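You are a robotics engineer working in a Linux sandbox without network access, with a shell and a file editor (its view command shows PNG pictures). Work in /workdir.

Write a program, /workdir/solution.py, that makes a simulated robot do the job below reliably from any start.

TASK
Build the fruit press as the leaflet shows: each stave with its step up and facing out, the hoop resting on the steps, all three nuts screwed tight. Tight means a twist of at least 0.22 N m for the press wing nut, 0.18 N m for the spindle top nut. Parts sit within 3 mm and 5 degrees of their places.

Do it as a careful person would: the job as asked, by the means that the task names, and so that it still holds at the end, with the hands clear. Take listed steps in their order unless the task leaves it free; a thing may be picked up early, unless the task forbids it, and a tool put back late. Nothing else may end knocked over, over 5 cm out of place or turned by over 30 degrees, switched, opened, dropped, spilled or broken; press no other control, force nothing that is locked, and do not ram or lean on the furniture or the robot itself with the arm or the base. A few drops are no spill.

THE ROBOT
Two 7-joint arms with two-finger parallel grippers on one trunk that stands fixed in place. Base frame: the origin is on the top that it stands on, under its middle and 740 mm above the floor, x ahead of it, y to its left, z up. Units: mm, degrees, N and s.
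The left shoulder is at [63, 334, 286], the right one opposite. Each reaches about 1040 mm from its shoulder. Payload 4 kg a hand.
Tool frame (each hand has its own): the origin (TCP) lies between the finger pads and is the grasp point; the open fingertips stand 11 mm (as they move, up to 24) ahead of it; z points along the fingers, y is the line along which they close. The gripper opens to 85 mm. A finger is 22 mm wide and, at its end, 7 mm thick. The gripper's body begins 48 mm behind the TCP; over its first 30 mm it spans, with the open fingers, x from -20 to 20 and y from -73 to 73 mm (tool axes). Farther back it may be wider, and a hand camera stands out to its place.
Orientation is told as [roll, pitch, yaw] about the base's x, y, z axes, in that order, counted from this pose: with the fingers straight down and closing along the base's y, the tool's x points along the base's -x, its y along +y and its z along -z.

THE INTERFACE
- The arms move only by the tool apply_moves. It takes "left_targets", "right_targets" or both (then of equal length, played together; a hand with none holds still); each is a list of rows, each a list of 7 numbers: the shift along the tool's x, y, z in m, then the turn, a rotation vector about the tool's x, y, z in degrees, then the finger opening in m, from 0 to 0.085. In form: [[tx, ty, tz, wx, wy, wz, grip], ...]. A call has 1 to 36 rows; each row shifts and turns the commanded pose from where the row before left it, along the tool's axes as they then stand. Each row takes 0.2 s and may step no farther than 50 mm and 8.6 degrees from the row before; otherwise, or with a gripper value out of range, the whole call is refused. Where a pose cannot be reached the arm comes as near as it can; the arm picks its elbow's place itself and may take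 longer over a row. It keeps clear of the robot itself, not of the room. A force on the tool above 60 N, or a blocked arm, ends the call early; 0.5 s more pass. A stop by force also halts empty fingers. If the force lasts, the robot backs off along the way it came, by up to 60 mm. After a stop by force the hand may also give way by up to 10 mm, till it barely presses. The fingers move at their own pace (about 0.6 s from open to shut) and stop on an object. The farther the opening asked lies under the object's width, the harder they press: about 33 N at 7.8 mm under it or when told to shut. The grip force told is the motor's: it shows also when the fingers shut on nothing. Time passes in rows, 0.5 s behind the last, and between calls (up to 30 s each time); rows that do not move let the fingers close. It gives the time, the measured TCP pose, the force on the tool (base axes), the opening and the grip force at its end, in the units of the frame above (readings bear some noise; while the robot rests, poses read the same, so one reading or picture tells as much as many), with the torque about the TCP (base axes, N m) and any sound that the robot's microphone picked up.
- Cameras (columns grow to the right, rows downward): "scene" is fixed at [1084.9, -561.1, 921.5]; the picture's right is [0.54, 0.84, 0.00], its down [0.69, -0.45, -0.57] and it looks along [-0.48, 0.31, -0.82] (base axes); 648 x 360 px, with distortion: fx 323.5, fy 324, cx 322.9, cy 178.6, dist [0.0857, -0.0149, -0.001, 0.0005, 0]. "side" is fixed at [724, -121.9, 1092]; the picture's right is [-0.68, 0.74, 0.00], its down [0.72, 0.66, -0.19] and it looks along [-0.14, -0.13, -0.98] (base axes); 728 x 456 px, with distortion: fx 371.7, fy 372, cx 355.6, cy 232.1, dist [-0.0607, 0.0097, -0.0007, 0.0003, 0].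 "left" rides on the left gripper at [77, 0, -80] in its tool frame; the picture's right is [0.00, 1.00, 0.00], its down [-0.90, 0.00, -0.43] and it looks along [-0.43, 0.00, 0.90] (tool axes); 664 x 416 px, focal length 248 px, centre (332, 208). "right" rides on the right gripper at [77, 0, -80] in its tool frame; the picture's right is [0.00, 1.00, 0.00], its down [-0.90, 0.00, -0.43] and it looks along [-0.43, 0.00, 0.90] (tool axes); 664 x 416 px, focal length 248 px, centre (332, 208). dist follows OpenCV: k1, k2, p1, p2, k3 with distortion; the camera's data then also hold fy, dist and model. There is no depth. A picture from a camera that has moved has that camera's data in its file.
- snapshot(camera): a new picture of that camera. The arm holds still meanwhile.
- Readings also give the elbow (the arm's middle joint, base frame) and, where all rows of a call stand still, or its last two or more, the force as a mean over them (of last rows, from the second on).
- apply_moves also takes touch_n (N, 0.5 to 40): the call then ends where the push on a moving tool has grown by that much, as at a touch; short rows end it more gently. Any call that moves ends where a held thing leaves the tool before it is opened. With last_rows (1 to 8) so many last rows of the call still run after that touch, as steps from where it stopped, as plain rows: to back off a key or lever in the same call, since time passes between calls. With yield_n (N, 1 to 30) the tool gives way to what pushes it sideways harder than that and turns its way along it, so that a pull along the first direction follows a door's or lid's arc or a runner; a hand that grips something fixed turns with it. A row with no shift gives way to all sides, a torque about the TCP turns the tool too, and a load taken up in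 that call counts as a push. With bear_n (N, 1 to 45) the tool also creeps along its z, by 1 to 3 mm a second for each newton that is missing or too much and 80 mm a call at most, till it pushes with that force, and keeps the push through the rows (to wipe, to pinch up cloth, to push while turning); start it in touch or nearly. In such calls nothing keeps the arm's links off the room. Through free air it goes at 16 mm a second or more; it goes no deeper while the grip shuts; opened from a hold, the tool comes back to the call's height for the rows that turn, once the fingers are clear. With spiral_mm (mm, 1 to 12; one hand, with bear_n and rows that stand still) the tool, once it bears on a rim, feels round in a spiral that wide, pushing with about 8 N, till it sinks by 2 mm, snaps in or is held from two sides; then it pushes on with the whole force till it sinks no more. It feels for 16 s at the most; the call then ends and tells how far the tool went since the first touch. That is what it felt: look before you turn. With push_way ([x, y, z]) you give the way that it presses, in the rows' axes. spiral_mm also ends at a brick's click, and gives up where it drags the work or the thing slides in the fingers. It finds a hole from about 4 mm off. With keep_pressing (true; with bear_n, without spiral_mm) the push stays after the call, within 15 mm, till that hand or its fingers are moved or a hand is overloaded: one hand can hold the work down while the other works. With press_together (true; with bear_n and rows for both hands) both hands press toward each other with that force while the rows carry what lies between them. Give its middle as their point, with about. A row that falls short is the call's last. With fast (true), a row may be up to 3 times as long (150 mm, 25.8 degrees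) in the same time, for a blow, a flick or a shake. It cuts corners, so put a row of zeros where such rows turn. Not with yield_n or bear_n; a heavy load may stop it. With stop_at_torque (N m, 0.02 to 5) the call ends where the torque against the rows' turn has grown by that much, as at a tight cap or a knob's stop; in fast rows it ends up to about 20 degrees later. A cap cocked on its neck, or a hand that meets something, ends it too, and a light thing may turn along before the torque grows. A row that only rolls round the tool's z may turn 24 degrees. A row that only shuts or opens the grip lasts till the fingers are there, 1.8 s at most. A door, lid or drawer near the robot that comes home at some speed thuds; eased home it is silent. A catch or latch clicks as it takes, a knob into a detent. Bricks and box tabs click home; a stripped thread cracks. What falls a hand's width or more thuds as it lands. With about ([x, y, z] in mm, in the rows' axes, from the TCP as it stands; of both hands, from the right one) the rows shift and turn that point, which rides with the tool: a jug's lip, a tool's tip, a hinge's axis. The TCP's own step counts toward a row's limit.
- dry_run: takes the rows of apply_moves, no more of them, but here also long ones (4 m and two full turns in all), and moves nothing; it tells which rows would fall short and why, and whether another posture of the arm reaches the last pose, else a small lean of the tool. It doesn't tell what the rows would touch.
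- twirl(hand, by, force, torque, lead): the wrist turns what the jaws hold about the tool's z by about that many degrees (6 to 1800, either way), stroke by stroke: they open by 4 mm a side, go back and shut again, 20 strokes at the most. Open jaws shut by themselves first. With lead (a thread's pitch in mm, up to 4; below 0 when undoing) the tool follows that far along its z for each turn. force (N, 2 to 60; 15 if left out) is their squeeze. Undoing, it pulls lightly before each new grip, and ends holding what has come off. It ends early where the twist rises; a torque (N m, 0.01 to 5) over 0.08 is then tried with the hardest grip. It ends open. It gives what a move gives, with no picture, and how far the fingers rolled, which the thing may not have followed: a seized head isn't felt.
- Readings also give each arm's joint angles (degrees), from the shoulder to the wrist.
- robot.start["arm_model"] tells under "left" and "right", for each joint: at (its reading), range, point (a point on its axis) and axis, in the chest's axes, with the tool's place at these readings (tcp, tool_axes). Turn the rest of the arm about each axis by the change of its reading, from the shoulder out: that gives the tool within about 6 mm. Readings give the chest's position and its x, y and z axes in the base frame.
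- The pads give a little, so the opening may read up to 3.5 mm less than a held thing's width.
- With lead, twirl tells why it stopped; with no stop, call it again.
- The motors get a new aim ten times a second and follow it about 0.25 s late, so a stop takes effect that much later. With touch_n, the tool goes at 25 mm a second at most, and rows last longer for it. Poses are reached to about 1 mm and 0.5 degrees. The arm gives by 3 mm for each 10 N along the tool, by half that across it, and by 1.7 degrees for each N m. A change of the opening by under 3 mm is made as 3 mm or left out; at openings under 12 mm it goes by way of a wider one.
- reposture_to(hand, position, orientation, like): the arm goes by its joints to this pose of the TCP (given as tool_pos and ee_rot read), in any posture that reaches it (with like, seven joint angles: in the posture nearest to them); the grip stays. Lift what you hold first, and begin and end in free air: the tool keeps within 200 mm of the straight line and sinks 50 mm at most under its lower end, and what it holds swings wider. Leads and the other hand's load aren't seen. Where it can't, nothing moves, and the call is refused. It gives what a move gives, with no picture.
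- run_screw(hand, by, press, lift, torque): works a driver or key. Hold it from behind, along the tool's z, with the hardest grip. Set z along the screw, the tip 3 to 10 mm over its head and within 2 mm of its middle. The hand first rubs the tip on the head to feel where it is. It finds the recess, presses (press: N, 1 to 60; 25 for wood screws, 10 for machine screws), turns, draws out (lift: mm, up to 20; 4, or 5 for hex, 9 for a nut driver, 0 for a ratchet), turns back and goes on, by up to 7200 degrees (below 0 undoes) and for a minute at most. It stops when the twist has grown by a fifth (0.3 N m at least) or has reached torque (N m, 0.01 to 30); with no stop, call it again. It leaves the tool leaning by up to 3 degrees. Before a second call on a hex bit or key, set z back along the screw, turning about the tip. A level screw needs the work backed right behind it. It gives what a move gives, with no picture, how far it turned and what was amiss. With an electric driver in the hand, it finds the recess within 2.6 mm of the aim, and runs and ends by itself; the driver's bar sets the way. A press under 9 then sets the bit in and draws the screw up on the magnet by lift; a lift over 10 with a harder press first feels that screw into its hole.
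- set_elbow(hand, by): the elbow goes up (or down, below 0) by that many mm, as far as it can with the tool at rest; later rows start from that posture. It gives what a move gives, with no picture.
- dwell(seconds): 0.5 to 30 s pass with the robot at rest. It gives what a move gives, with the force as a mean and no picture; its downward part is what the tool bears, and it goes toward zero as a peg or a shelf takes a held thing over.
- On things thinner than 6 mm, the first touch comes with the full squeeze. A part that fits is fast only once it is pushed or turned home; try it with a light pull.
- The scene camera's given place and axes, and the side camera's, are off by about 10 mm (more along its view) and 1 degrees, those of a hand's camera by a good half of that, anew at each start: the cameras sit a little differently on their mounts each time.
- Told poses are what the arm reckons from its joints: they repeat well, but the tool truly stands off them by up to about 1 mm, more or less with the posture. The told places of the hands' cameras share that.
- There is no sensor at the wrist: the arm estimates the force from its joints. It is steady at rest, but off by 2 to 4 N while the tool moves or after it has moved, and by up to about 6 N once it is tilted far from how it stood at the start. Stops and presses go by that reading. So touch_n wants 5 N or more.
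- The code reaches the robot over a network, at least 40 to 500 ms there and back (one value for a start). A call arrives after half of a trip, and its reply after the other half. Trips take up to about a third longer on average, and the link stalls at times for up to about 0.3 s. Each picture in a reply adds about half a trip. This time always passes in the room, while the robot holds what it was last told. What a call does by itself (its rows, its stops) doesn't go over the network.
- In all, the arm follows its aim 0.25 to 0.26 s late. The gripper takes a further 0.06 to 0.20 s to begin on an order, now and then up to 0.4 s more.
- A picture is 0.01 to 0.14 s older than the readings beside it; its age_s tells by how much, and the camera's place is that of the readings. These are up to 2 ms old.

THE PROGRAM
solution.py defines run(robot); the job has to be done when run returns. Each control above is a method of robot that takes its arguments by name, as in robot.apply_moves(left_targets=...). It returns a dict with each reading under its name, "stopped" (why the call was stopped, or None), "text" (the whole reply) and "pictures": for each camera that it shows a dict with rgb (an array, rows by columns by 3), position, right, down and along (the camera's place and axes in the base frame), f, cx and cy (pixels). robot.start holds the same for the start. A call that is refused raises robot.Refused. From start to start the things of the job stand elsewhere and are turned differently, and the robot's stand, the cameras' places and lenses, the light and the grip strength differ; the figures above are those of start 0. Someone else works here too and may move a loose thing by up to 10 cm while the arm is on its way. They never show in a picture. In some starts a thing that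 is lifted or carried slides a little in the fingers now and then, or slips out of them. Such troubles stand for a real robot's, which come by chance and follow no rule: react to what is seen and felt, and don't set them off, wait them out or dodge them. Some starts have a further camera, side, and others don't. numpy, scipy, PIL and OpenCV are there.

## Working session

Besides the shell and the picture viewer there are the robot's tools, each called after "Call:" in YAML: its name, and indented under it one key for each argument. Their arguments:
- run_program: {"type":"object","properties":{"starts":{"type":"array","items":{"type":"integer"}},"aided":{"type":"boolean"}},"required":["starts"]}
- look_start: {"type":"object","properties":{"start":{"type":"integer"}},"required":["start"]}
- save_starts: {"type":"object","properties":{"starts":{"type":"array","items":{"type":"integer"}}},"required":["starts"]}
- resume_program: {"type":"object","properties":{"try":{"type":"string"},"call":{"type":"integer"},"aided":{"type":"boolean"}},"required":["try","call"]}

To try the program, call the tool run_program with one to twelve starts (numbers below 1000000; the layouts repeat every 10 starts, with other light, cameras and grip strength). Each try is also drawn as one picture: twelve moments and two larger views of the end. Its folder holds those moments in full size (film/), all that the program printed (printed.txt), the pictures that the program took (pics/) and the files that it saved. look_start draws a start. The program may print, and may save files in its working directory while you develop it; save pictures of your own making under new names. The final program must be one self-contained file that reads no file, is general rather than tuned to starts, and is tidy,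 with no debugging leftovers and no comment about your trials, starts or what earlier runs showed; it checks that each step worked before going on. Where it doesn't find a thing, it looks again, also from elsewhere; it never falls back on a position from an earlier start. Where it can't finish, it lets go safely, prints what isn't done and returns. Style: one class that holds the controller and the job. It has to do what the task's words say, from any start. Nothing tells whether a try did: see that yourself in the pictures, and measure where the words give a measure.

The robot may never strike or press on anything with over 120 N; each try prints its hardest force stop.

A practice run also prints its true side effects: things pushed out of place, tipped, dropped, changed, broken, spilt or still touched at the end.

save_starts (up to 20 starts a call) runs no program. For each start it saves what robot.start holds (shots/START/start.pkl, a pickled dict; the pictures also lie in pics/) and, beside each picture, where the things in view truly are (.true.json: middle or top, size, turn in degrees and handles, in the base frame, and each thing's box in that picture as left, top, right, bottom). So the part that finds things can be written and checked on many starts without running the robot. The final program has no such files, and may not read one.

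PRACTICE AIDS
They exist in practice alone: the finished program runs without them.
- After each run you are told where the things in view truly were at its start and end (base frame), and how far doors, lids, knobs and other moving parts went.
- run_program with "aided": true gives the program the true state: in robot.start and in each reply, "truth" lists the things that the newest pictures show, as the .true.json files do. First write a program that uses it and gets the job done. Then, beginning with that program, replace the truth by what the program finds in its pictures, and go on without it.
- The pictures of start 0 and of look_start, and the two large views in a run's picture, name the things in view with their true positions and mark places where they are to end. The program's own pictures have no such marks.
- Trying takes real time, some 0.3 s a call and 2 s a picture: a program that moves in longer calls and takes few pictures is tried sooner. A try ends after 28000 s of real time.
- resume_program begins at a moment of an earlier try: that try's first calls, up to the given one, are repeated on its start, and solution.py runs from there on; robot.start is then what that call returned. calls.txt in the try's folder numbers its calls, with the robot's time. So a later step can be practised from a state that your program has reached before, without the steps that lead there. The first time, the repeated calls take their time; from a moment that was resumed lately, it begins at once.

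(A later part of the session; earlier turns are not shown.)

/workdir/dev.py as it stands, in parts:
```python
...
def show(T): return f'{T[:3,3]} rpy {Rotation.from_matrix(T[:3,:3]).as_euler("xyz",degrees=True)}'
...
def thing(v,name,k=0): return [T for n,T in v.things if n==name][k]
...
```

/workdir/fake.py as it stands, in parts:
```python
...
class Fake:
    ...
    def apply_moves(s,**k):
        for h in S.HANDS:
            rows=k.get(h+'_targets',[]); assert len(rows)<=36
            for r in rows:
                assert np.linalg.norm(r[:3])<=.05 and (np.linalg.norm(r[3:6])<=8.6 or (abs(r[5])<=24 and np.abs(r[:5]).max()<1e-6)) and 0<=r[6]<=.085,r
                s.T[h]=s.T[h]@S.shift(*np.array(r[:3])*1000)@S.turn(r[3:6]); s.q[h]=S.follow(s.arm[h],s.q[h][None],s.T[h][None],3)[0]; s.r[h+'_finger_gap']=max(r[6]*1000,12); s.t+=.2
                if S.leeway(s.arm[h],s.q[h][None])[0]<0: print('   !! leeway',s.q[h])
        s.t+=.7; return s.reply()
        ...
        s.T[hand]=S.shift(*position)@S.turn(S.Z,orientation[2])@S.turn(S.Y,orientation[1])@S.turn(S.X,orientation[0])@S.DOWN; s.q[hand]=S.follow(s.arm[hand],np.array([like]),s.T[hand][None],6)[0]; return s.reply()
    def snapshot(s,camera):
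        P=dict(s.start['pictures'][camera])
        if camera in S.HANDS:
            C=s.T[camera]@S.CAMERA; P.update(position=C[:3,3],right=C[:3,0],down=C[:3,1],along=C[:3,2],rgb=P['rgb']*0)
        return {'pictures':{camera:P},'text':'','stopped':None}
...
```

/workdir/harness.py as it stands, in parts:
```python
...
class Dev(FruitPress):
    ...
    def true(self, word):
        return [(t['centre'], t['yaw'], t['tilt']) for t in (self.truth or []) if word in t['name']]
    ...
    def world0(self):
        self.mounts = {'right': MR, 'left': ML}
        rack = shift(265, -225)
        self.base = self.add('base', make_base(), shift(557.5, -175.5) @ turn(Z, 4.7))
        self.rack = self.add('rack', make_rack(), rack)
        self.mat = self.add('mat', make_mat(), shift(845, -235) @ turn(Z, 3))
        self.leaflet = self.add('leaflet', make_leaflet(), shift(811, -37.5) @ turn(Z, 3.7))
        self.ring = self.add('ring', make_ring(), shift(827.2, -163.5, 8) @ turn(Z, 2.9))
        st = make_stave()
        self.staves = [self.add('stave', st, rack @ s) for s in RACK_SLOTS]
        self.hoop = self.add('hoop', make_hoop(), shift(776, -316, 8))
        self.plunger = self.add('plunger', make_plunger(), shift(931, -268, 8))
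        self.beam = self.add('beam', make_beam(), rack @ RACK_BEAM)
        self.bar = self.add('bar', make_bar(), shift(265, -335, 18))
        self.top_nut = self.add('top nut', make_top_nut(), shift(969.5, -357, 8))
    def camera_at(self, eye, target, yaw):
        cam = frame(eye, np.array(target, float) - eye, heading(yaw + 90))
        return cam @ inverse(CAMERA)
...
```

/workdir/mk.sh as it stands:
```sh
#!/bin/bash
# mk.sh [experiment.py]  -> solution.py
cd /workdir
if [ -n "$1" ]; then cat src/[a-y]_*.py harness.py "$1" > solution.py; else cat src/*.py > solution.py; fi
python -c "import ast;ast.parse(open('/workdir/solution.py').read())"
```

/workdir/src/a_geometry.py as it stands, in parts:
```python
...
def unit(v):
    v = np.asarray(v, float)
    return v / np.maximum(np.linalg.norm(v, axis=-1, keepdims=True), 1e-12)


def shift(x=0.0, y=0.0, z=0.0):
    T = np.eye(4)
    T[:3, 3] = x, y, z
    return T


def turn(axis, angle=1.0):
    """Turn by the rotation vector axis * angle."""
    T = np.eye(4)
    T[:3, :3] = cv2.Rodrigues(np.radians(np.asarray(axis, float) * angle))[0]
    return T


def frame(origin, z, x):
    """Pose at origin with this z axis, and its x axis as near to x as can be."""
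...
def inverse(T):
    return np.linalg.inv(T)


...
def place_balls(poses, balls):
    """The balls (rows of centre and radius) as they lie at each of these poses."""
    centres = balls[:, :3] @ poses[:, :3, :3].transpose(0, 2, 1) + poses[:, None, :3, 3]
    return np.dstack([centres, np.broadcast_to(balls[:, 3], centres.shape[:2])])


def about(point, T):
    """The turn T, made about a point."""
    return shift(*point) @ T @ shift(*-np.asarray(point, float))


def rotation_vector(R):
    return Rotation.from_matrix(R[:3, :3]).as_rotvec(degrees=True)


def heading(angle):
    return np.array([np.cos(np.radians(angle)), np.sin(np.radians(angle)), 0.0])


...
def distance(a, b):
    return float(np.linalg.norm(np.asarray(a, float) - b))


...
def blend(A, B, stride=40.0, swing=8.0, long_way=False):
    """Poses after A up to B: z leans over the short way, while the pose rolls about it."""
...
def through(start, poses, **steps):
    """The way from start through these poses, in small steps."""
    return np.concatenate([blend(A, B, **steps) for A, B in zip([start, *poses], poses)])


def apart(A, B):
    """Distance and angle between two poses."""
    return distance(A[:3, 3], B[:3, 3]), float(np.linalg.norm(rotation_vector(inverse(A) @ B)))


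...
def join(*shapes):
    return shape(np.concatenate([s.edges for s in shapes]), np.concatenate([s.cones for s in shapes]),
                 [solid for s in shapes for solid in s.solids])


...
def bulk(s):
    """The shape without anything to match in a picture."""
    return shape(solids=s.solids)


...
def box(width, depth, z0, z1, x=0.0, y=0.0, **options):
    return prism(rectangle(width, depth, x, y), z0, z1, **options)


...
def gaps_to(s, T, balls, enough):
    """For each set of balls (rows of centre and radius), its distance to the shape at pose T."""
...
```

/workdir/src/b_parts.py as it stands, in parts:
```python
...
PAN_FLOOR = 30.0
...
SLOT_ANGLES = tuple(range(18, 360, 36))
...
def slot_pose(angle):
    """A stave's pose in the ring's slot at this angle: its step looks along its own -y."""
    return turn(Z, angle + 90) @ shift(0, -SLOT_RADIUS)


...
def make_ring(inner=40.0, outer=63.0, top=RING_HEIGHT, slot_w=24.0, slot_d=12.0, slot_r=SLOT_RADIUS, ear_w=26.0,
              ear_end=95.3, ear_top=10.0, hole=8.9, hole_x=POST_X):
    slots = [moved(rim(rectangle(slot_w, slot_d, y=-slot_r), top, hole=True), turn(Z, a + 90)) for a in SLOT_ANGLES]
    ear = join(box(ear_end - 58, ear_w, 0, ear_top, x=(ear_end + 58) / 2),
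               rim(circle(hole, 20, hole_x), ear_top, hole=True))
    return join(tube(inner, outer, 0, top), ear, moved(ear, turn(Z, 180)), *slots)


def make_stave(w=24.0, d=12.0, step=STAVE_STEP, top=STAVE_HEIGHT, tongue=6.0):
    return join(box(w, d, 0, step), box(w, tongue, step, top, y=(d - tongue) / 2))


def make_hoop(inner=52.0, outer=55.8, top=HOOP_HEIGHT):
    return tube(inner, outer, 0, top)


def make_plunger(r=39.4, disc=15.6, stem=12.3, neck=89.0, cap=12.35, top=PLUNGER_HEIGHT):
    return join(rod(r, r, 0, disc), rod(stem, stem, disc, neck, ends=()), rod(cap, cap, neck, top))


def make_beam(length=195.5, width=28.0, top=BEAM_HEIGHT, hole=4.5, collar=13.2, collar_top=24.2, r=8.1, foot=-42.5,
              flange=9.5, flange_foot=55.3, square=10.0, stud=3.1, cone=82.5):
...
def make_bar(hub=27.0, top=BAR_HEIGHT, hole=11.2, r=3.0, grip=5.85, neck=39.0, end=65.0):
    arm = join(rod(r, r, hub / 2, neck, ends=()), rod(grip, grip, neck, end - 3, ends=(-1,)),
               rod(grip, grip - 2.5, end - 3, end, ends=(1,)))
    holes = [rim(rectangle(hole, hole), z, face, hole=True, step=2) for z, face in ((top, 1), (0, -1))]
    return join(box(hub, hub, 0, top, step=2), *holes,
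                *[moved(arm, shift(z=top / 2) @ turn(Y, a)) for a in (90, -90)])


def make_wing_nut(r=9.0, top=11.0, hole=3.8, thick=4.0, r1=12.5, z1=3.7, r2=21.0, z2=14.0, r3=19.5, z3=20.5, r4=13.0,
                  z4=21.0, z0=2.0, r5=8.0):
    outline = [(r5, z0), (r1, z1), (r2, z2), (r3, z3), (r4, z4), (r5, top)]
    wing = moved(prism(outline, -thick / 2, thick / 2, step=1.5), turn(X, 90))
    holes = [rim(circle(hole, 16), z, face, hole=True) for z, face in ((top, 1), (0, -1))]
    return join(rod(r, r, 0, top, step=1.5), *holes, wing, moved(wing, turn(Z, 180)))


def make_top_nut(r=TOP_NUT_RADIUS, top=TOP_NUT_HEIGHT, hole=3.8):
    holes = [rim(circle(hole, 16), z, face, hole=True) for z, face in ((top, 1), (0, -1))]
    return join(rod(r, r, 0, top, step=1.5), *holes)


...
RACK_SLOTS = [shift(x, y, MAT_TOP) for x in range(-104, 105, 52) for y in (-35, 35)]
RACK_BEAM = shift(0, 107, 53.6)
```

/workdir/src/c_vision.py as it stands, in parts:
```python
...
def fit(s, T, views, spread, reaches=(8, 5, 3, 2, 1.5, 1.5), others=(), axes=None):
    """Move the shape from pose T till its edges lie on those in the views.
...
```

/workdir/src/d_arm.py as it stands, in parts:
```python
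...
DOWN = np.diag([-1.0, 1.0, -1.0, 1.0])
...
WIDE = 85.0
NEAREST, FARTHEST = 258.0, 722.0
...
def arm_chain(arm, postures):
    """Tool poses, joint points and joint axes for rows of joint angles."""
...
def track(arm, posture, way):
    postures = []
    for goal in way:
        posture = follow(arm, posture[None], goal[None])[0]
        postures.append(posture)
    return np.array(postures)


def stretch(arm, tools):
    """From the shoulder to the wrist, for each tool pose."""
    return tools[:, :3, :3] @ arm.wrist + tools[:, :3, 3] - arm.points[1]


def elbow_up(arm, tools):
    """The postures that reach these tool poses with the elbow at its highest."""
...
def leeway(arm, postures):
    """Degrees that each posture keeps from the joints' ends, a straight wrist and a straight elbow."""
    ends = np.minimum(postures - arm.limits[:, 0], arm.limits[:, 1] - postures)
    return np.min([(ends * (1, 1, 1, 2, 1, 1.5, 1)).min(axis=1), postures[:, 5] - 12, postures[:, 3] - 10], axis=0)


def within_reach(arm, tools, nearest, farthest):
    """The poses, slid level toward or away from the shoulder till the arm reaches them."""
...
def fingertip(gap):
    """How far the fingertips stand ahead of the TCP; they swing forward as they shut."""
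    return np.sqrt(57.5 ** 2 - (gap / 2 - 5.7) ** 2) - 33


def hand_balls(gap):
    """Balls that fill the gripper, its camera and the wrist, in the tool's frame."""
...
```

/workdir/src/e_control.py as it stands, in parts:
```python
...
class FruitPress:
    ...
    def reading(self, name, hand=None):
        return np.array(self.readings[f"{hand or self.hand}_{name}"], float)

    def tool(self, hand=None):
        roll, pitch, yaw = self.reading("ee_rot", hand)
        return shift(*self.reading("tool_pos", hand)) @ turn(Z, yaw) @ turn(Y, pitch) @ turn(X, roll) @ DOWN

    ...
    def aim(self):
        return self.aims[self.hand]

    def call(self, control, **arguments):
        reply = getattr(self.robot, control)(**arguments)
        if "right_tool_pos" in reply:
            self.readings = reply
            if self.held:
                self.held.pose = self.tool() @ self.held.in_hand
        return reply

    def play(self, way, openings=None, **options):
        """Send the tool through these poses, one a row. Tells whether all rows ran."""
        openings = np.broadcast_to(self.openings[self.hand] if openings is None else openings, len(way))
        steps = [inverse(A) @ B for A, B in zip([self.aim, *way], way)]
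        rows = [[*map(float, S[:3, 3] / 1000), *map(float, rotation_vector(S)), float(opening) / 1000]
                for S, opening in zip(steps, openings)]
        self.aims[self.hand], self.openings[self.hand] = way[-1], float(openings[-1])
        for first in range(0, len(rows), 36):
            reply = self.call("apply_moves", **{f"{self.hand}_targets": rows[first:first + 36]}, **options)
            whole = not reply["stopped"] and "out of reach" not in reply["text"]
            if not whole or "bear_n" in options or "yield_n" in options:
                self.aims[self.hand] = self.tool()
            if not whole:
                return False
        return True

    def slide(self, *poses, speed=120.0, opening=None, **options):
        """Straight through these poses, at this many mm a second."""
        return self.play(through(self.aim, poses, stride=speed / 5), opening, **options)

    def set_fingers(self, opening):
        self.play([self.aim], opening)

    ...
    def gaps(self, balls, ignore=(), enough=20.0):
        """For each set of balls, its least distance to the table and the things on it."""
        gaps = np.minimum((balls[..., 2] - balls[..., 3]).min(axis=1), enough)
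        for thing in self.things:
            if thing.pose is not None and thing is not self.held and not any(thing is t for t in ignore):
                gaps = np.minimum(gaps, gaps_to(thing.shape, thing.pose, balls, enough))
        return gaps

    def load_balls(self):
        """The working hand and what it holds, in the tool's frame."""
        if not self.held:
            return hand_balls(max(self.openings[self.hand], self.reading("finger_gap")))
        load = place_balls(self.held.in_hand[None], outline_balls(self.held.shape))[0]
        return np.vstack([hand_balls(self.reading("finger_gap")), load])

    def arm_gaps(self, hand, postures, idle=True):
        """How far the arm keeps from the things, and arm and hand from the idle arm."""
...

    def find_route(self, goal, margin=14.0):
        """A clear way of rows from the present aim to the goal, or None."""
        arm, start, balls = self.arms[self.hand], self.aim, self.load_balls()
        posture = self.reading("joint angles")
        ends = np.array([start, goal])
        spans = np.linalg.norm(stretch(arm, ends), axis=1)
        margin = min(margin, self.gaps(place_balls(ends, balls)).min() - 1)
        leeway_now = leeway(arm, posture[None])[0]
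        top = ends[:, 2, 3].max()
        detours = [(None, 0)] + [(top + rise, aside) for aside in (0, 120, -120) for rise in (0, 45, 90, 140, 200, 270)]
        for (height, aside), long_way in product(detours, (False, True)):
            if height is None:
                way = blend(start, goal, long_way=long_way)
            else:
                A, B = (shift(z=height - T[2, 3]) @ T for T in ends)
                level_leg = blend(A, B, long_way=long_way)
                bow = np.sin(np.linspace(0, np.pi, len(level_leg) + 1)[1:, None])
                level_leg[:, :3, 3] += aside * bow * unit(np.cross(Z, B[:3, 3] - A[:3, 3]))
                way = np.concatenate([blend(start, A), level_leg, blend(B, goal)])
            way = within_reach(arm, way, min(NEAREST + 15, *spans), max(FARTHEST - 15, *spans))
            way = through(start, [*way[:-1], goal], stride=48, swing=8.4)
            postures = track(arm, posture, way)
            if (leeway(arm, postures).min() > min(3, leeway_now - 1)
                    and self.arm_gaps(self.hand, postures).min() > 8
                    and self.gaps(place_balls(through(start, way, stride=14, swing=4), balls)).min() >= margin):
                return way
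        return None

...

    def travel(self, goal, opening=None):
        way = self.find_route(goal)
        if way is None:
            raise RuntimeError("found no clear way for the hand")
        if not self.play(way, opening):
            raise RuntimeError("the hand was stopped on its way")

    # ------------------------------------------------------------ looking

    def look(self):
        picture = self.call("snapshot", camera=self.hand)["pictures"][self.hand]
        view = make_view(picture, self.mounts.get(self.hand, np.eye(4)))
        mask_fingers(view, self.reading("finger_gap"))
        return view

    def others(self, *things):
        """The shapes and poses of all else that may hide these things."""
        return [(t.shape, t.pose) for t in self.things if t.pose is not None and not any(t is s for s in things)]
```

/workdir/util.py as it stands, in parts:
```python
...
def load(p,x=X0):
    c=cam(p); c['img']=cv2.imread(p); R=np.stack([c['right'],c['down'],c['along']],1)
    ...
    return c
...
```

View /workdir/v/a.png

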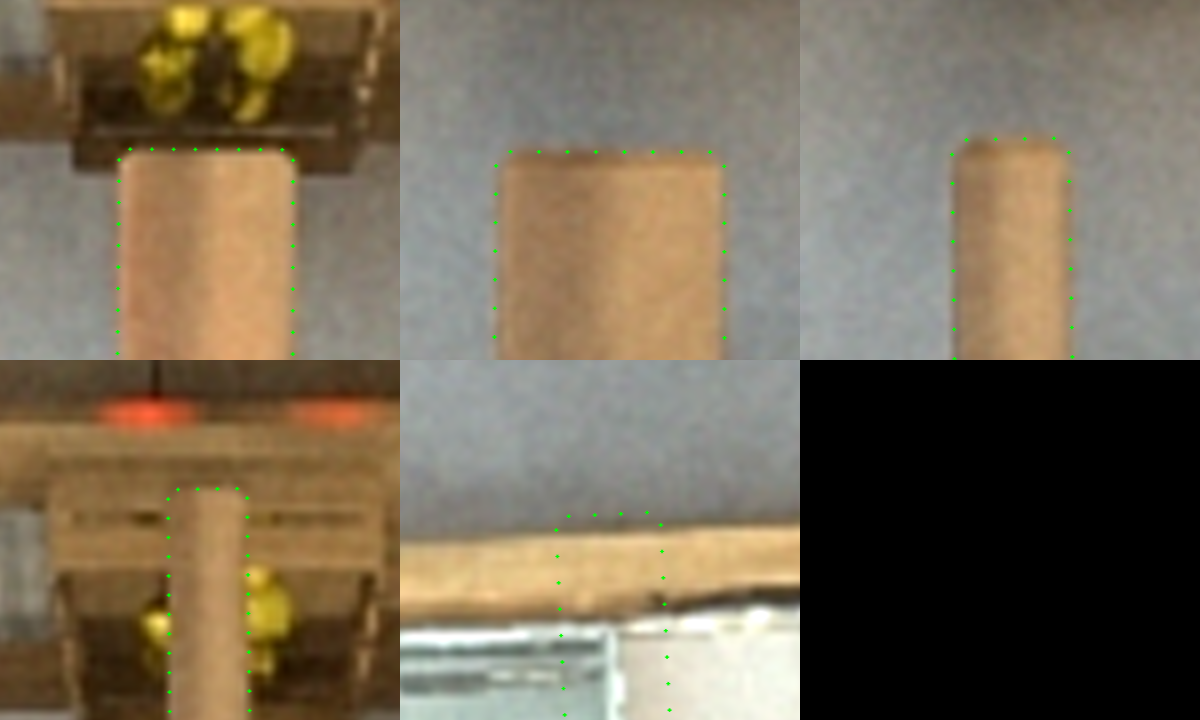

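```bash
cd /workdir && python - <<'E'
s=open('src/b_parts.py').read()
s=s.replace('''    return join(box(w, d, 0, step), box(w, tongue, step, top, y=(d - tongue) / 2))''','''    return join(box(w, d, 1.4, step), bulk(box(w - 2.8, d - 2.8, 0, 1.4)), box(w, tongue, step, top, y=(d - tongue) / 2))''')
open('src/b_parts.py','w').write(s)
E
cat > src/d_grips.py <<'E'


# ---------------------------------------------------------------- ways to hold and to lay down the parts

def pinches(centre, closing, approach, width, tilts, bites, spare=9.0, cost=0.0):
    """Grips across `closing`, tilted about it, whose fingertips pass the centre by each bite.

    A grip holds the tool's pose in the part's frame. Upright and deep grips cost least.
    """
    grips = []
    for tilt, bite, side in product(tilts, bites, (1, -1)):
        z = turn(closing, tilt)[:3, :3] @ approach
        pose = frame(np.asarray(centre, float) + (bite - fingertip(width)) * z, z, np.cross(side * closing, z))
        grips.append(Record(pose=pose, width=width, opening=min(width + 2 * spare, WIDE),
                            cost=cost + min(abs(tilt), 50) * 0.05 + (1 - bite / max(bites)) * 2))
    return grips


def both_ways(*tilts):
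    return sorted({*tilts, *(-t for t in tilts)})


def spun(step):
    return [turn(Z, a) for a in range(0, 360, step)]


def make_part(name, s, grips, twins=(np.eye(4),), rests=(np.eye(4),), **facts):
    """A loose part. Its twins are the turns that leave it as it was, its rests the ways it lies on a top."""
    return Record(name=name, shape=s, grips=grips, twins=np.array(twins), rests=list(rests), pose=None, in_hand=None,
                  **facts)


def ring_part():
    grips = [grip for a in range(36, 145, 9)
             for grip in pinches(51.5 * heading(a) + 11 * Z, heading(a), -Z, 22, both_ways(0, 10, 18, 26, 34), (8, 6, 4, 2))]
    return make_part("ring", make_ring(), grips, spun(180))


def stave_part():
    grips = [grip for x in (0, -4, 4)
             for grip in pinches((x, 0, 80), Y, -Z, 12, both_ways(0, 8, 16, 24, 32), (22, 14, 7), 6, abs(x) * 0.15)]
    return make_part("stave", make_stave(), grips)


def hoop_part():
    grips = pinches((53.5, 0, 22), X, -Z, 4, both_ways(0, 10, 20, 30, 40), (16, 10, 6, 3), 7)
    return make_part("hoop", make_hoop(), grips, spun(20))


def plunger_part():
    grips = pinches((0, 0, 82), Y, -Z, 24.6, both_ways(0, 15, 30, 40, 50, 60), (14, 9), 6)
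    return make_part("plunger", make_plunger(), grips, spun(20))


def beam_part():
    grips = [grip for closing in (X, Y)
             for grip in pinches((0, 0, 66), closing, -Z, 10, both_ways(0, 10, 20, 30), (4.5,), 10)]
    return make_part("beam", make_beam(), grips, spun(180))


def wing_nut_part():
    grips = pinches((0, 0, 14), X, -Z, 42, range(-165, 181, 15), (9, 6, 3, 1), 7)
    return make_part("wing nut", make_wing_nut(), grips, spun(180))


def bar_part():
    grips = pinches((0, 0, 6), Y, -Z, 27, both_ways(0, 15, 30), (4, 2), 7)
    return make_part("bar", make_bar(), grips, spun(180))


def top_nut_part():
    grips = pinches((0, 0, 7), Y, -Z, 27, both_ways(0, 15, 30, 40, 50, 60), (5, 3, 1, -1, -3), 7)
    return make_part("top nut", make_top_nut(), grips, spun(20))
E
python - <<'E'
s=open('/workdir/src/e_control.py').read()
a=s.index('    def play('); b=s.index('    def slide(')
s=s[:a]+'''    def play(self, way, openings=None, **options):
        """Send the tool through these poses, one a row. Tells whether all rows ran."""
        openings = np.broadcast_to(self.openings[self.hand] if openings is None else openings, len(way))
        start = self.aim
        steps = [inverse(A) @ B for A, B in zip([start, *way], way)]
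        rows = [[*map(float, S[:3, 3] / 1000), *map(float, rotation_vector(S)), float(opening) / 1000]
                for S, opening in zip(steps, openings)]
        self.aims[self.hand], self.openings[self.hand] = way[-1], float(openings[-1])
        for first in range(0, len(rows), 36):
            reply = self.call("apply_moves", **{f"{self.hand}_targets": rows[first:first + 36]}, **options)
            if reply["stopped"] or "out of reach" in reply["text"]:
                self.aims[self.hand] = tool = self.tool()
                if "on the row's line" in reply["text"]:
                    self.aims[self.hand] = min(through(start, way, stride=0.25, swing=0.25), key=lambda T: sum(apart(T, tool)))
                return False
        return True

'''+s[b:]
a=s.index('    def find_route('); b=s.index('    # ------------------------------------------------------------ looking')
s=s[:a]+'''    def find_route(self, goal, then=(), margin=14.0):
        """A clear way of rows to the goal, from which the arm can go on through the poses `then`."""
        arm, start, balls = self.arms[self.hand], self.aim, self.load_balls()
        posture = self.reading("joint angles")
        ends = np.array([start, goal])
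        spans = np.linalg.norm(stretch(arm, ends), axis=1)
        margin = min(margin, self.gaps(place_balls(ends, balls)).min() - 1)
        least_leeway = min(4, leeway(arm, posture[None])[0] - 1)
        top = ends[:, 2, 3].max()
        detours = [(None, 0)] + [(top + rise, aside) for aside in (0, 120, -120) for rise in (0, 45, 90, 140, 200, 270)]
        for (height, aside), long_way in product(detours, (False, True)):
            if height is None:
                way = blend(start, goal, long_way=long_way)
            else:
                A, B = (shift(z=height - T[2, 3]) @ T for T in ends)
                level_leg = blend(A, B, long_way=long_way)
                bow = np.sin(np.linspace(0, np.pi, len(level_leg) + 1)[1:, None])
                level_leg[:, :3, 3] += aside * bow * unit(np.cross(Z, B[:3, 3] - A[:3, 3]))
                way = np.concatenate([blend(start, A), level_leg, blend(B, goal)])
            way = within_reach(arm, way, min(NEAREST + 15, *spans), max(FARTHEST - 15, *spans))
            way = through(start, [*way[:-1], goal], stride=48, swing=8.4)
            postures = track(arm, posture, [*way, *through(goal, [goal, *then])])
            if (leeway(arm, postures).min() > least_leeway and self.arm_gaps(self.hand, postures).min() > 8
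                    and self.gaps(place_balls(through(start, way, stride=14, swing=4), balls)).min() >= margin):
                return way
        return None

    def swing_to(self, goal):
        """Go by the joints to the goal, ending with the elbow up, if that way is clear."""
        arm = self.arms[self.hand]
        postures = np.linspace(self.reading("joint angles"), elbow_up(arm, goal[None])[0], 40)
        tools = arm_chain(arm, postures)[0]
        if (leeway(arm, postures[-1:])[0] < 0 or self.arm_gaps(self.hand, postures).min() < 8
                or self.gaps(place_balls(tools, self.load_balls()), enough=30).min() < 25):
            return False
        angles = Rotation.from_matrix((goal @ DOWN)[:3, :3]).as_euler("ZYX", degrees=True)[::-1]
        try:
            reply = self.call("reposture_to", hand=self.hand, position=goal[:3, 3].tolist(),
                              orientation=angles.tolist(), like=postures[-1].tolist())
        except self.robot.Refused:
            return False
        self.aims[self.hand] = goal if max(apart(goal, self.tool())) < 2 else self.tool()
        return not reply["stopped"]

    def elbow_droop(self):
        arm = self.arms[self.hand]
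        elbows = arm_chain(arm, np.array([self.reading("joint angles"), elbow_up(arm, self.aim[None])[0]]))[1][:, 3]
        return distance(*elbows)

    def travel(self, goal, opening=None, then=()):
        """Go to the goal through free air."""
        def high(T):
            return within_reach(self.arms[self.hand], (shift(z=max(0, 340 - T[2, 3])) @ T)[None], 300, 680)[0]

        if max(apart(self.aim, self.tool())) > 2:
            self.aims[self.hand] = self.tool()
        if self.elbow_droop() > 130:
            self.swing_to(self.aim)
        way = self.find_route(goal, then)
        if way is None:
            up = self.find_route(high(self.aim))
            if up is not None and self.play(up) and (self.swing_to(high(goal)) or self.swing_to(self.aim)):
                way = self.find_route(goal, then)
        if way is None:
            raise RuntimeError("found no clear way for the hand")
        if not self.play(way, opening):
            raise RuntimeError("the hand was stopped on its way")

    def rest_pose(self, hand):
        return shift(330, 380 * np.sign(self.arms[hand].points[0, 1]), 400) @ turn(Z, 90 if hand == "right" else 60) @ DOWN

    def change_to(self, hand):
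        """Put the working hand out of the way and go on with this one."""
        if hand != self.hand:
            self.travel(self.rest_pose(self.hand))
            self.hand = hand

    # ------------------------------------------------------------ choosing grips

    def rate_grips(self, hand, part, poses, lift, grips=None):
        """How well each grip suits the part at each pose, when the hand comes and goes straight up and down."""
        arm, grips = self.arms[hand], grips or part.grips
        tools = (np.array(poses)[:, None] @ np.array([grip.pose for grip in grips])).reshape(-1, 4, 4)
        which_pose, which_grip = np.divmod(np.arange(len(tools)), len(grips))
        scores = np.full(len(tools), -np.inf)
        live = np.nonzero(tools[:, 2, 2] < -0.3)[0]
        for height in (0, lift):
            span = np.linalg.norm(stretch(arm, shift(z=height) @ tools[live]), axis=1)
            live = live[(span > NEAREST) & (span < FARTHEST)]
        if not len(live):
            return scores.reshape(len(poses), -1)
        postures = [elbow_up(arm, shift(z=height) @ tools[live]) for height in (0, lift)]
        free = np.minimum(*(leeway(arm, q) for q in postures))
        clear = (free > 7) & (self.arm_gaps(hand, postures[0], idle=False) > 15)
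        live = live[clear]
        scores[live] = np.minimum(free[clear], 30) * 0.08 - np.array([grip.cost for grip in grips])[which_grip[live]]
        room = np.full(len(tools), 5.0)
        for width, opening in {(grip.width, grip.opening) for grip in grips}:
            some = live[[(grips[g].width, grips[g].opening) == (width, opening) for g in which_grip[live]]]
            shut, wide = hand_balls(width), hand_balls(opening)
            for height, balls in [(0, shut), *((h, wide) for h in np.linspace(0, lift, int(lift / 14) + 2))]:
                some = some[room[some] > 1]
                placed = place_balls(shift(z=height) @ tools[some], balls)
                room[some] = np.minimum(room[some], self.gaps(placed, [part], 5))
                if balls is wide and height < 60:
                    local = place_balls(inverse(np.array(poses))[which_pose[some]] @ shift(z=height) @ tools[some], balls)
                    room[some[gaps_to(part.shape, np.eye(4), local, 2) < 0.5]] = 0
        return np.where(room > 1, scores + np.sqrt(np.maximum(room, 0)) * 2 - 4.5, -np.inf).reshape(len(poses), -1)

'''+s[b:]
s+='''
    def refit(self, thing, views, spread, reaches=(5, 3, 2, 1.5), axes=None, least=0.25):
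        """Bring the thing's pose in line with these views; tells whether they show it there."""
        result = fit(thing.shape, thing.pose, views, spread, reaches, self.others(thing), axes)
        self.note(thing, result)
        if result.share > least:
            thing.pose = result.pose
        return result.share > least

    def note(self, thing, result):
        pass

    # ------------------------------------------------------------ taking and setting

    def take(self, part, grip, lift):
        """Take the part by this grip and lift it. Tells whether the fingers hold it."""
        at = part.pose @ grip.pose
        self.travel(shift(z=lift) @ at, grip.opening, then=[at])
        if self.slide(at, touch_n=10):
            self.set_fingers(0)
            if -4.5 < self.reading("finger_gap") - grip.width < 2.5:
                off = inverse(self.tool()) @ at
                part.in_hand = shift(off[0, 3], 0, off[2, 3]) @ turn(Y, rotation_vector(off)[1]) @ inverse(grip.pose)
                self.held = part
                self.slide(shift(z=lift) @ at)
                return True
            self.set_fingers(grip.opening)
        self.slide(shift(z=lift) @ at)
        return False

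    def carry_to(self, pose):
        """The tool pose that brings the held part to this pose."""
        return pose @ inverse(self.held.in_hand)

    def lower(self, goal, first_touch, push=12.0, pace=1.3, twist=0.0):
        """Lower the held part to the goal, feeling round for the way in wherever it lands too high."""
        part = self.held
        tries = [np.zeros(3)] + [pace * r * heading(a + 45 * r) for r in (1, 2) for a in range(0, 360, 90 // r)]
        self.slide(self.carry_to(shift(z=first_touch + 3) @ goal))
        centre, height, tried = np.zeros(3), first_touch, 0
        while tried < len(tries):
            swivel = about(goal[:3, 3], turn(Z, twist * (0, 1, -1)[tried % 3]))
            below = shift(*centre + tries[tried]) @ swivel @ goal
            self.slide(self.carry_to(shift(z=height + 2.5) @ below), self.carry_to(shift(z=-2) @ below), touch_n=push)
            reached = part.pose[2, 3] - goal[2, 3]
            if reached < 1.5:
                return True
            if reached < height - 1.5:
                centre, tried = (part.pose - goal)[:3, 3] * (1, 1, 0), 0
            else:
                tried += 1
            height = min(height, reached)
            self.slide(shift(z=2.5) @ self.aim)
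        return False

    def let_go(self, opening, lift):
        self.held = None
        self.set_fingers(opening)
        self.slide(shift(z=lift) @ self.aim)
'''
open('/workdir/src/e_control.py','w').write(s)
s=open('/workdir/harness.py').read()
a=s.index("        self.ring = self.add"); b=s.index("    def camera_at")
s=s[:a]+'''        self.ring = self.put(ring_part(), shift(827.2, -163.5, 8) @ turn(Z, 2.9))
        self.staves = [self.put(stave_part(), rack @ s) for s in RACK_SLOTS]
        self.hoop = self.put(hoop_part(), shift(776, -316, 8))
        self.plunger = self.put(plunger_part(), shift(931, -268, 8))
        self.beam = self.put(beam_part(), rack @ RACK_BEAM)
        self.bar = self.put(bar_part(), shift(265, -335, 18))
        self.top_nut = self.put(top_nut_part(), shift(969.5, -357, 8))
    def put(self, part, pose): part.pose = pose; self.things.append(part); return part
    def note(self, thing, r):
        d = inverse(thing.pose) @ r.pose
        print(f'      fit {thing.name} share {r.share:.2f} n {r.count} moved {np.round((r.pose-thing.pose)[:3,3],2).tolist()} {np.round(rotation_vector(r.pose @ inverse(thing.pose)),2).tolist()} -> {show(r.pose)}')
    def save(self, label, **more):
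        pickle.dump(dict(poses=[t.pose for t in self.things], in_hand=[getattr(t,'in_hand',None) for t in self.things], held=[t is self.held for t in self.things], aims=self.aims, openings=self.openings, hand=self.hand, mounts=self.mounts, n=self.n, more=more), open(f'at{self.n}.pkl', 'wb'))
        print(f'==== {label}: call {self.n}, real {time.time()-T0:.0f} s', flush=True)
    def restore(self, run, n):
        import glob
        d = pickle.load(open(glob.glob(f'/workdir/runs/{run:03d}_*/at{n}.pkl')[0], 'rb'))
        for t, p, i, h in zip(self.things, d['poses'], d['in_hand'], d['held']):
            t.pose = p; t.in_hand = i
            if h: self.held = t
        self.aims, self.openings, self.hand, self.mounts, self.n = d['aims'], d['openings'], d['hand'], d['mounts'], d['n']
        if hasattr(self.robot, 'jump'): self.robot.jump(self.aims); self.readings = self.robot.reply()
        return d['more']
'''+s[b:]+"T0=time.time()\n"
open('/workdir/harness.py','w').write(s)
s=open('/workdir/fake.py').read()
s=s.replace("    def snapshot(","    def jump(s,aims):\n        for h,T in aims.items(): s.T[h]=T; s.q[h]=S.elbow_up(s.arm[h],T[None])[0]\n    def snapshot(")
s=s.replace("max(r[6]*1000,12)","r[6]*1000 or max(s.r[h+'_finger_gap']-12.5,3)*(s.r[h+'_finger_force']==0) or s.r[h+'_finger_gap']; s.r[h+'_finger_force']=0 if r[6] else 33")
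open('/workdir/fake.py','w').write(s)
E
sed -i 's/\[a-d\]_/[a-d]_/' dev.py
cat > exp/e3.py <<'E'
def run(robot):
    d=Dev(robot); d.world0(); d.openings['right']=34; d.n=36
    if hasattr(robot,'jump'):
        d.aims={'left':pose(330,380,400,60),'right':shift(529.8,-132.1,260.2)@turn(Z,-139.7)@turn(Y,-19.6)@DOWN}; robot.jump(d.aims); d.readings=robot.reply()
    d.ring.pose=d.base.pose@shift(z=PAN_FLOOR)
    loose=list(d.staves)
    for group in (SLOT_ANGLES[:5],SLOT_ANGLES[5:]):
        group=list(group)
        while group:
            t=time.time()
            proto=loose[0]
            keep=proto.pose
            picks=np.array([d.rate_grips('right',s,[s.pose],30)[0] for s in loose])
            sets=d.rate_grips('right',proto,[d.ring.pose@slot_pose(a) for a in group],95)
            both=picks[:,None]+sets[None]
            best=both.max(axis=2); print(best, time.time()-t)
            # slots by the posts first, and the hardest stave first
            slot=int(np.argmin(np.where(np.isfinite(sets.max(1)),sets.max(1),9)))
            k=int(np.argmin(np.where(np.isfinite(best[:,slot]),picks.max(1),99)))
            s=loose.pop(k); angle=group.pop(slot); grip=s.grips[int(both[k,slot].argmax())]
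            print('stave',s.pose[:2,3],'slot',angle,'grip',show(grip.pose@DOWN),both[k,slot].max())
            d.travel(shift(z=55)@s.pose@grip.pose,grip.opening); v=d.look()
            d.refit(s,[v],(2,2,0,.5,.5,1))
            if not d.take(s,grip,30): return
            goal=d.ring.pose@slot_pose(angle)
            d.travel(d.carry_to(shift(z=110)@goal),then=[d.carry_to(goal)])
            d.slide(d.carry_to(shift(z=27)@goal)); v=d.look()
            d.refit(d.ring,[v],(1,1,0,0,0,1))
            if d.refit(s,[v],(1.5,.7,.5,.5,1,.5),axes=d.tool()): s.in_hand=inverse(d.tool())@s.pose
            goal=d.ring.pose@slot_pose(angle)
            ok=d.lower(goal,17); print('   LOWERED',ok,show(inverse(goal)@s.pose))
            if not ok: return
            d.let_go(grip.opening,45); s.pose=goal
            d.save('stave')
    d.slide(shift(z=60)@d.aim); d.look(); print(d.true('stave'))
E
./mk.sh exp/e3.py && time python fake.py | cut -c1-200 | grep -v '^#\|fit'
```

```text
[[-1.  -1.1 -4.  -inf -inf]
 [ 0.6  0.9 -2.2 -inf -inf]
 [ 1.5  1.5  0.5 -inf -inf]
 [ 2.3  2.3  2.2 -4.  -inf]
 [ 2.9  2.9  1.9 -4.2 -inf]
 [ 3.1  3.2  3.2  3.2 -0.3]
 [ 3.1  3.4  3.1  3.1  0. ]
 [ 3.1  3.6  3.6  3.6  0.5]
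 [ 3.2  3.8  2.9  2.9  0.5]
 [ 1.9  1.5  3.9  3.9  1.6]] 3.1333792209625244
stave [ 161. -260.] slot 18 grip [5.56, 0.0, 88.9] rpy [0.0, -32.0, 180.0] -0.9807033923242274
   LOWERED True [-0.0, 0.0, -2.0] rpy [-0.0, 0.0, 0.0]
==== stave: call 49, real 4 s
[[-1.3 -2.2 -inf -inf]
 [-0.2  0.5 -inf -inf]
 [ 1.1  2.2 -4.  -inf]
 [ 1.5  1.9 -4.2 -inf]
 [ 2.1  3.2  3.2 -0.3]
 [ 2.3  3.1  3.1  0. ]
 [ 2.4  3.6  3.6  0.5]
 [ 2.7  2.9  2.9  0.5]
 [ 0.9  3.9  3.9  1.6]] 2.526535749435425
stave [ 161. -190.] slot 54 grip [6.89, 0.0, 90.09] rpy [0.0, 16.0, 0.0] -1.3485885470004684
   LOWERED True [0.0, 0.0, -2.0] rpy [-0.0, 0.0, 0.0]
==== stave: call 62, real 7 s
[[-1.2 -inf -inf]
 [ 1.1 -4.  -inf]
 [ 0.4 -4.2 -inf]
 [ 1.7  3.2 -0.3]
 [ 1.4  3.1  0. ]
 [ 2.   3.6  0.5]
 [ 1.5  2.9  0.5]
 [ 2.2  3.9  1.6]] 1.9687941074371338
stave [ 213. -260.] slot 90 grip [4.69, 0.0, 82.4] rpy [0.0, -16.0, 180.0] -1.229590317827821
   LOWERED True [0.0, 0.0, -2.0] rpy [0.0, 0.0, -0.0]
==== stave: call 75, real 10 s
[[-inf -inf]
 [-inf -inf]
 [ 1.6 -0.3]
 [ 1.4  0. ]
 [ 2.   0.5]
 [ 1.2  0.5]
 [ 2.2  1.6]] 1.290198564529419
stave [ 369. -190.] slot 126 grip [0.0, 0.0, 90.5] rpy [0.0, 0.0, 0.0] 2.1667557262509822
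   LOWERED True [0.0, -0.0, -2.0] rpy [0.0, 0.0, -0.0]
==== stave: call 88, real 12 s
[[-inf]
 [-inf]
 [-1.6]
 [-1.3]
 [-1.1]
 [-1. ]] 0.8913352489471436
stave [ 265. -190.] slot 162 grip [-4.0, 0.0, 90.5] rpy [0.0, 0.0, 0.0] -1.5609956821732274
   LOWERED True [0.0, -0.0, -2.0] rpy [0.0, 0.0, -0.0]
==== stave: call 101, real 13 s
[[ 1.1  2.3  2.3 -4.8 -inf]
 [ 1.5  2.9  2.9 -5.  -inf]
 [ 2.3  3.4  3.4  2.6  0. ]
 [ 2.4  3.6  3.6  3.   0.2]
 [ 2.7  3.8  3.8  2.4  0.4]] 2.172034978866577
stave [ 213. -190.] slot 198 grip [4.35, 0.0, 82.47] rpy [0.0, 8.0, 0.0] 1.0803217452103793
   LOWERED True [-0.0, -0.0, -2.0] rpy [0.0, -0.0, -0.0]
==== stave: call 114, real 16 s
[[ 1.5  2.9 -5.  -inf]
 [ 2.3  3.4  2.6  0. ]
 [ 2.4  3.6  3.   0.2]
 [ 2.7  3.8  2.4  0.4]] 1.5820348262786865
stave [ 317. -260.] slot 342 grip [-4.0, 0.0, 90.5] rpy [0.0, 0.0, 180.0] 0.029768039114705047
   LOWERED True [-0.0, 0.0, -2.0] rpy [-0.0, -0.0, -0.0]
==== stave: call 127, real 18 s
[[ 1.5  2.9 -5. ]
 [ 2.4  3.6  1.5]
 [ 2.7  3.8  1. ]] 1.1000666618347168
stave [ 265. -260.] slot 306 grip [-1.56, 0.0, 97.33] rpy [0.0, 8.0, 0.0] -5.002288107515511
   LOWERED True [-0.0, 0.0, -2.0] rpy [-0.0, -0.0, 0.0]
==== stave: call 141, real 19 s
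[[2.4 2. ]
 [2.7 2.2]] 0.6687324047088623
stave [ 317. -190.] slot 234 grip [4.35, 0.0, 82.47] rpy [0.0, -8.0, 180.0] 2.4091740683289338
   LOWERED True [-0.0, -0.0, -2.0] rpy [0.0, -0.0, -0.0]
==== stave: call 154, real 20 s
[[2.2]] 0.23098111152648926
stave [ 369. -260.] slot 270 grip [0.0, 0.0, 90.5] rpy [0.0, 0.0, 180.0] 2.1645875863530257
   LOWERED True [-0.0, 0.0, -2.0] rpy [-0.0, -0.0, -0.0]
==== stave: call 167, real 21 s
[]
real	0m22.004s
user	0m21.273s
sys	0m0.403s
```

```bash
cd /workdir && cat > exp/e3.py <<'E'
from scipy.optimize import linear_sum_assignment
def run(robot):
    d=Dev(robot); d.world0(); d.openings['right']=34; d.n=36
    if hasattr(robot,'jump'):
        d.aims={'left':pose(330,380,400,60),'right':shift(529.8,-132.1,260.2)@turn(Z,-139.7)@turn(Y,-19.6)@DOWN}; robot.jump(d.aims); d.readings=robot.reply()
    d.ring.pose=d.base.pose@shift(z=PAN_FLOOR)
    order=(18,90,162,54,126,198,270,342,234,306)
    picks=np.array([d.rate_grips('right',s,[s.pose],30)[0] for s in d.staves])
    keep=[s.pose for s in d.staves]; sets=[]
    for s,a in zip(d.staves,order):
        s.pose=d.ring.pose@slot_pose(a); sets.append(d.rate_grips('right',s,[s.pose],95)[0])
    for s,p in zip(d.staves,keep): s.pose=p
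    both=np.array(sets)[:,None]+picks[None]; best=both.max(2); print(best)
    for slot,k in zip(*linear_sum_assignment(np.exp(-np.maximum(best,-30)/2))):
            s=d.staves[k]; angle=order[slot]; grip=s.grips[int(both[slot,k].argmax())]
            print('stave',s.pose[:2,3],'slot',angle,'grip',show(grip.pose@DOWN),best[slot,k])
            d.travel(shift(z=55)@s.pose@grip.pose,grip.opening); v=d.look()
            d.refit(s,[v],(2,2,0,.5,.5,1))
            if not d.take(s,grip,30): return
            goal=d.ring.pose@slot_pose(angle)
            d.travel(d.carry_to(shift(z=110)@goal),then=[d.carry_to(goal)])
            d.slide(d.carry_to(shift(z=27)@goal)); v=d.look()
            d.refit(d.ring,[v],(1,1,0,0,0,1))
            if d.refit(s,[v],(1.5,.7,.5,.5,1,.5),axes=d.tool()): s.in_hand=inverse(d.tool())@s.pose
            goal=d.ring.pose@slot_pose(angle)
            ok=d.lower(goal,17); print('   LOWERED',ok,show(inverse(goal)@s.pose))
            if not ok: return
            d.let_go(grip.opening,45); s.pose=goal
            d.save('stave')
    d.slide(shift(z=60)@d.aim); d.look(); print(d.true('stave')); d.save('end')
E
./mk.sh exp/e3.py && time python fake.py | cut -c1-200 | grep -v '^#\|fit\|LOW\|==='
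```

```text
[[-1.   0.6  1.5  2.3  2.9  3.1  3.1  3.1  3.2  1.9]
 [-4.  -2.2  0.5  2.2  1.9  3.2  3.1  3.6  2.9  3.9]
 [-inf -inf -inf -inf -inf -0.3  0.   0.5  0.5  1.6]
 [-inf -inf -inf -1.3 -0.9  1.6  1.8  2.   2.2  0.9]
 [-inf -inf -inf -inf -inf  1.6  1.4  2.   1.2  2.2]
 [-2.3 -1.3 -0.2  1.1  1.5  2.1  2.3  2.4  2.7  1.4]
 [-3.2  0.3  1.5  2.3  2.9  3.2  3.4  3.6  3.8  2. ]
 [-inf -inf -inf -inf -inf -0.3  0.   0.2  0.4  1. ]
 [-inf -inf -inf -1.3 -0.9  1.6  1.8  2.   2.2  0.9]
 [-inf -inf -inf -inf -inf  1.1  0.9  1.5  1.   1.6]]
stave [ 161. -260.] slot 18 grip [5.56, 0.0, 88.9] rpy [0.0, -32.0, 180.0] -0.9807033923242274
stave [ 213. -260.] slot 90 grip [0.69, 0.0, 82.4] rpy [0.0, -16.0, 180.0] 0.5086186359942912
stave [ 369. -190.] slot 162 grip [-0.35, 0.0, 82.47] rpy [0.0, -8.0, 0.0] 1.5531486614694705
stave [ 265. -260.] slot 54 grip [1.46, 0.0, 90.4] rpy [0.0, -8.0, 180.0] -0.8698147840500545
stave [ 265. -190.] slot 126 grip [0.0, 0.0, 90.5] rpy [0.0, 0.0, 0.0] 1.6140441928740685
stave [ 213. -190.] slot 198 grip [4.35, 0.0, 82.47] rpy [0.0, 8.0, 0.0] 1.0803217452103793
stave [ 161. -190.] slot 270 grip [1.02, 0.0, 82.28] rpy [0.0, -24.0, 180.0] 0.29122448819858526
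stave [ 369. -260.] slot 342 grip [-4.0, 0.0, 90.5] rpy [0.0, 0.0, 180.0] 0.35281930456320243
stave [ 317. -260.] slot 234 grip [0.0, 0.0, 90.5] rpy [0.0, 0.0, 180.0] 1.8389850010755282
stave [ 317. -190.] slot 306 grip [0.0, 0.0, 90.5] rpy [0.0, 0.0, 0.0] 1.4794264478452792
[]
real	0m9.910s
user	0m9.876s
sys	0m0.154s
```

Call:
resume_program:
  try: "005_start0"
  call: 36
  aided: true

```text
start 0: the program crashed; ended at 82 s after 0 calls; force stops 0; side effects: none; picture: runs/007_start0/film.png
truly, at the start (base frame, mm): fruit press base middle [559.0, -186.0, 102.0], turned 5.0 degrees; slotted foot ring middle [828.0, -163.0, 17.0], turned 3.0 degrees; oak press stave middle [161.0, -260.0, 59.0], turned 0.0 degrees; oak press stave middle [213.0, -260.0, 59.0], turned 0.0 degrees; oak press stave middle [265.0, -260.0, 59.0], turned 0.0 degrees; oak press stave middle [317.0, -260.0, 59.0], turned 0.0 degrees; oak press stave middle [369.0, -260.0, 59.0], turned 0.0 degrees; oak press stave middle [161.0, -190.0, 59.0], turned 0.0 degrees; oak press stave middle [213.0, -190.0, 59.0], turned 0.0 degrees; oak press stave middle [265.0, -190.0, 59.0], turned 0.0 degrees; oak press stave middle [317.0, -190.0, 59.0], turned 0.0 degrees; oak press stave middle [369.0, -190.0, 59.0], turned 0.0 degrees; press basket hoop middle [776.0, -316.0, 21.0], turned 3.0 degrees; pressing plunger middle [931.0, -268.0, 54.0], turned 3.0 degrees; press beam with spindle middle [265.0, -118.0, 75.0], turned 0.0 degrees; press turning bar middle [265.0, -335.0, 24.0], turned 0.0 degrees
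truly, at the end (base frame, mm): fruit press base middle [559.0, -186.0, 102.0], turned 5.0 degrees; slotted foot ring middle [558.0, -175.0, 39.0], turned -175.0 degrees; oak press stave middle [161.0, -260.0, 59.0], turned 0.0 degrees; oak press stave middle [213.0, -260.0, 59.0], turned 0.0 degrees; oak press stave middle [265.0, -260.0, 59.0], turned 0.0 degrees; oak press stave middle [317.0, -260.0, 59.0], turned 0.0 degrees; oak press stave middle [369.0, -260.0, 59.0], turned 0.0 degrees; oak press stave middle [161.0, -190.0, 59.0], turned 0.0 degrees; oak press stave middle [213.0, -190.0, 59.0], turned 0.0 degrees; oak press stave middle [265.0, -190.0, 59.0], turned 0.0 degrees; oak press stave middle [317.0, -190.0, 59.0], turned 0.0 degrees; oak press stave middle [369.0, -190.0, 59.0], turned 0.0 degrees; press basket hoop middle [776.0, -316.0, 21.0], turned 3.0 degrees; pressing plunger middle [931.0, -268.0, 54.0], turned 3.0 degrees; press beam with spindle middle [265.0, -118.0, 75.0], turned 0.0 degrees; press turning bar middle [265.0, -335.0, 24.0], turned 0.0 degrees
Traceback (most recent call last):
  File "solution.py", line 1109, in run
    d.aims={'left':pose(330,380,400,60),'right':shift(529.8,-132.1,260.2)@turn(Z,-139.7)@turn(Y,-19.6)@DOWN}; robot.jump(d.aims); d.readings=robot.reply()
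                                                                                                              ~~~~~~~~~~^^^^^^^^
TypeError: Robot.__getattr__.<locals>.call() takes 0 positional arguments but 1 was given
```

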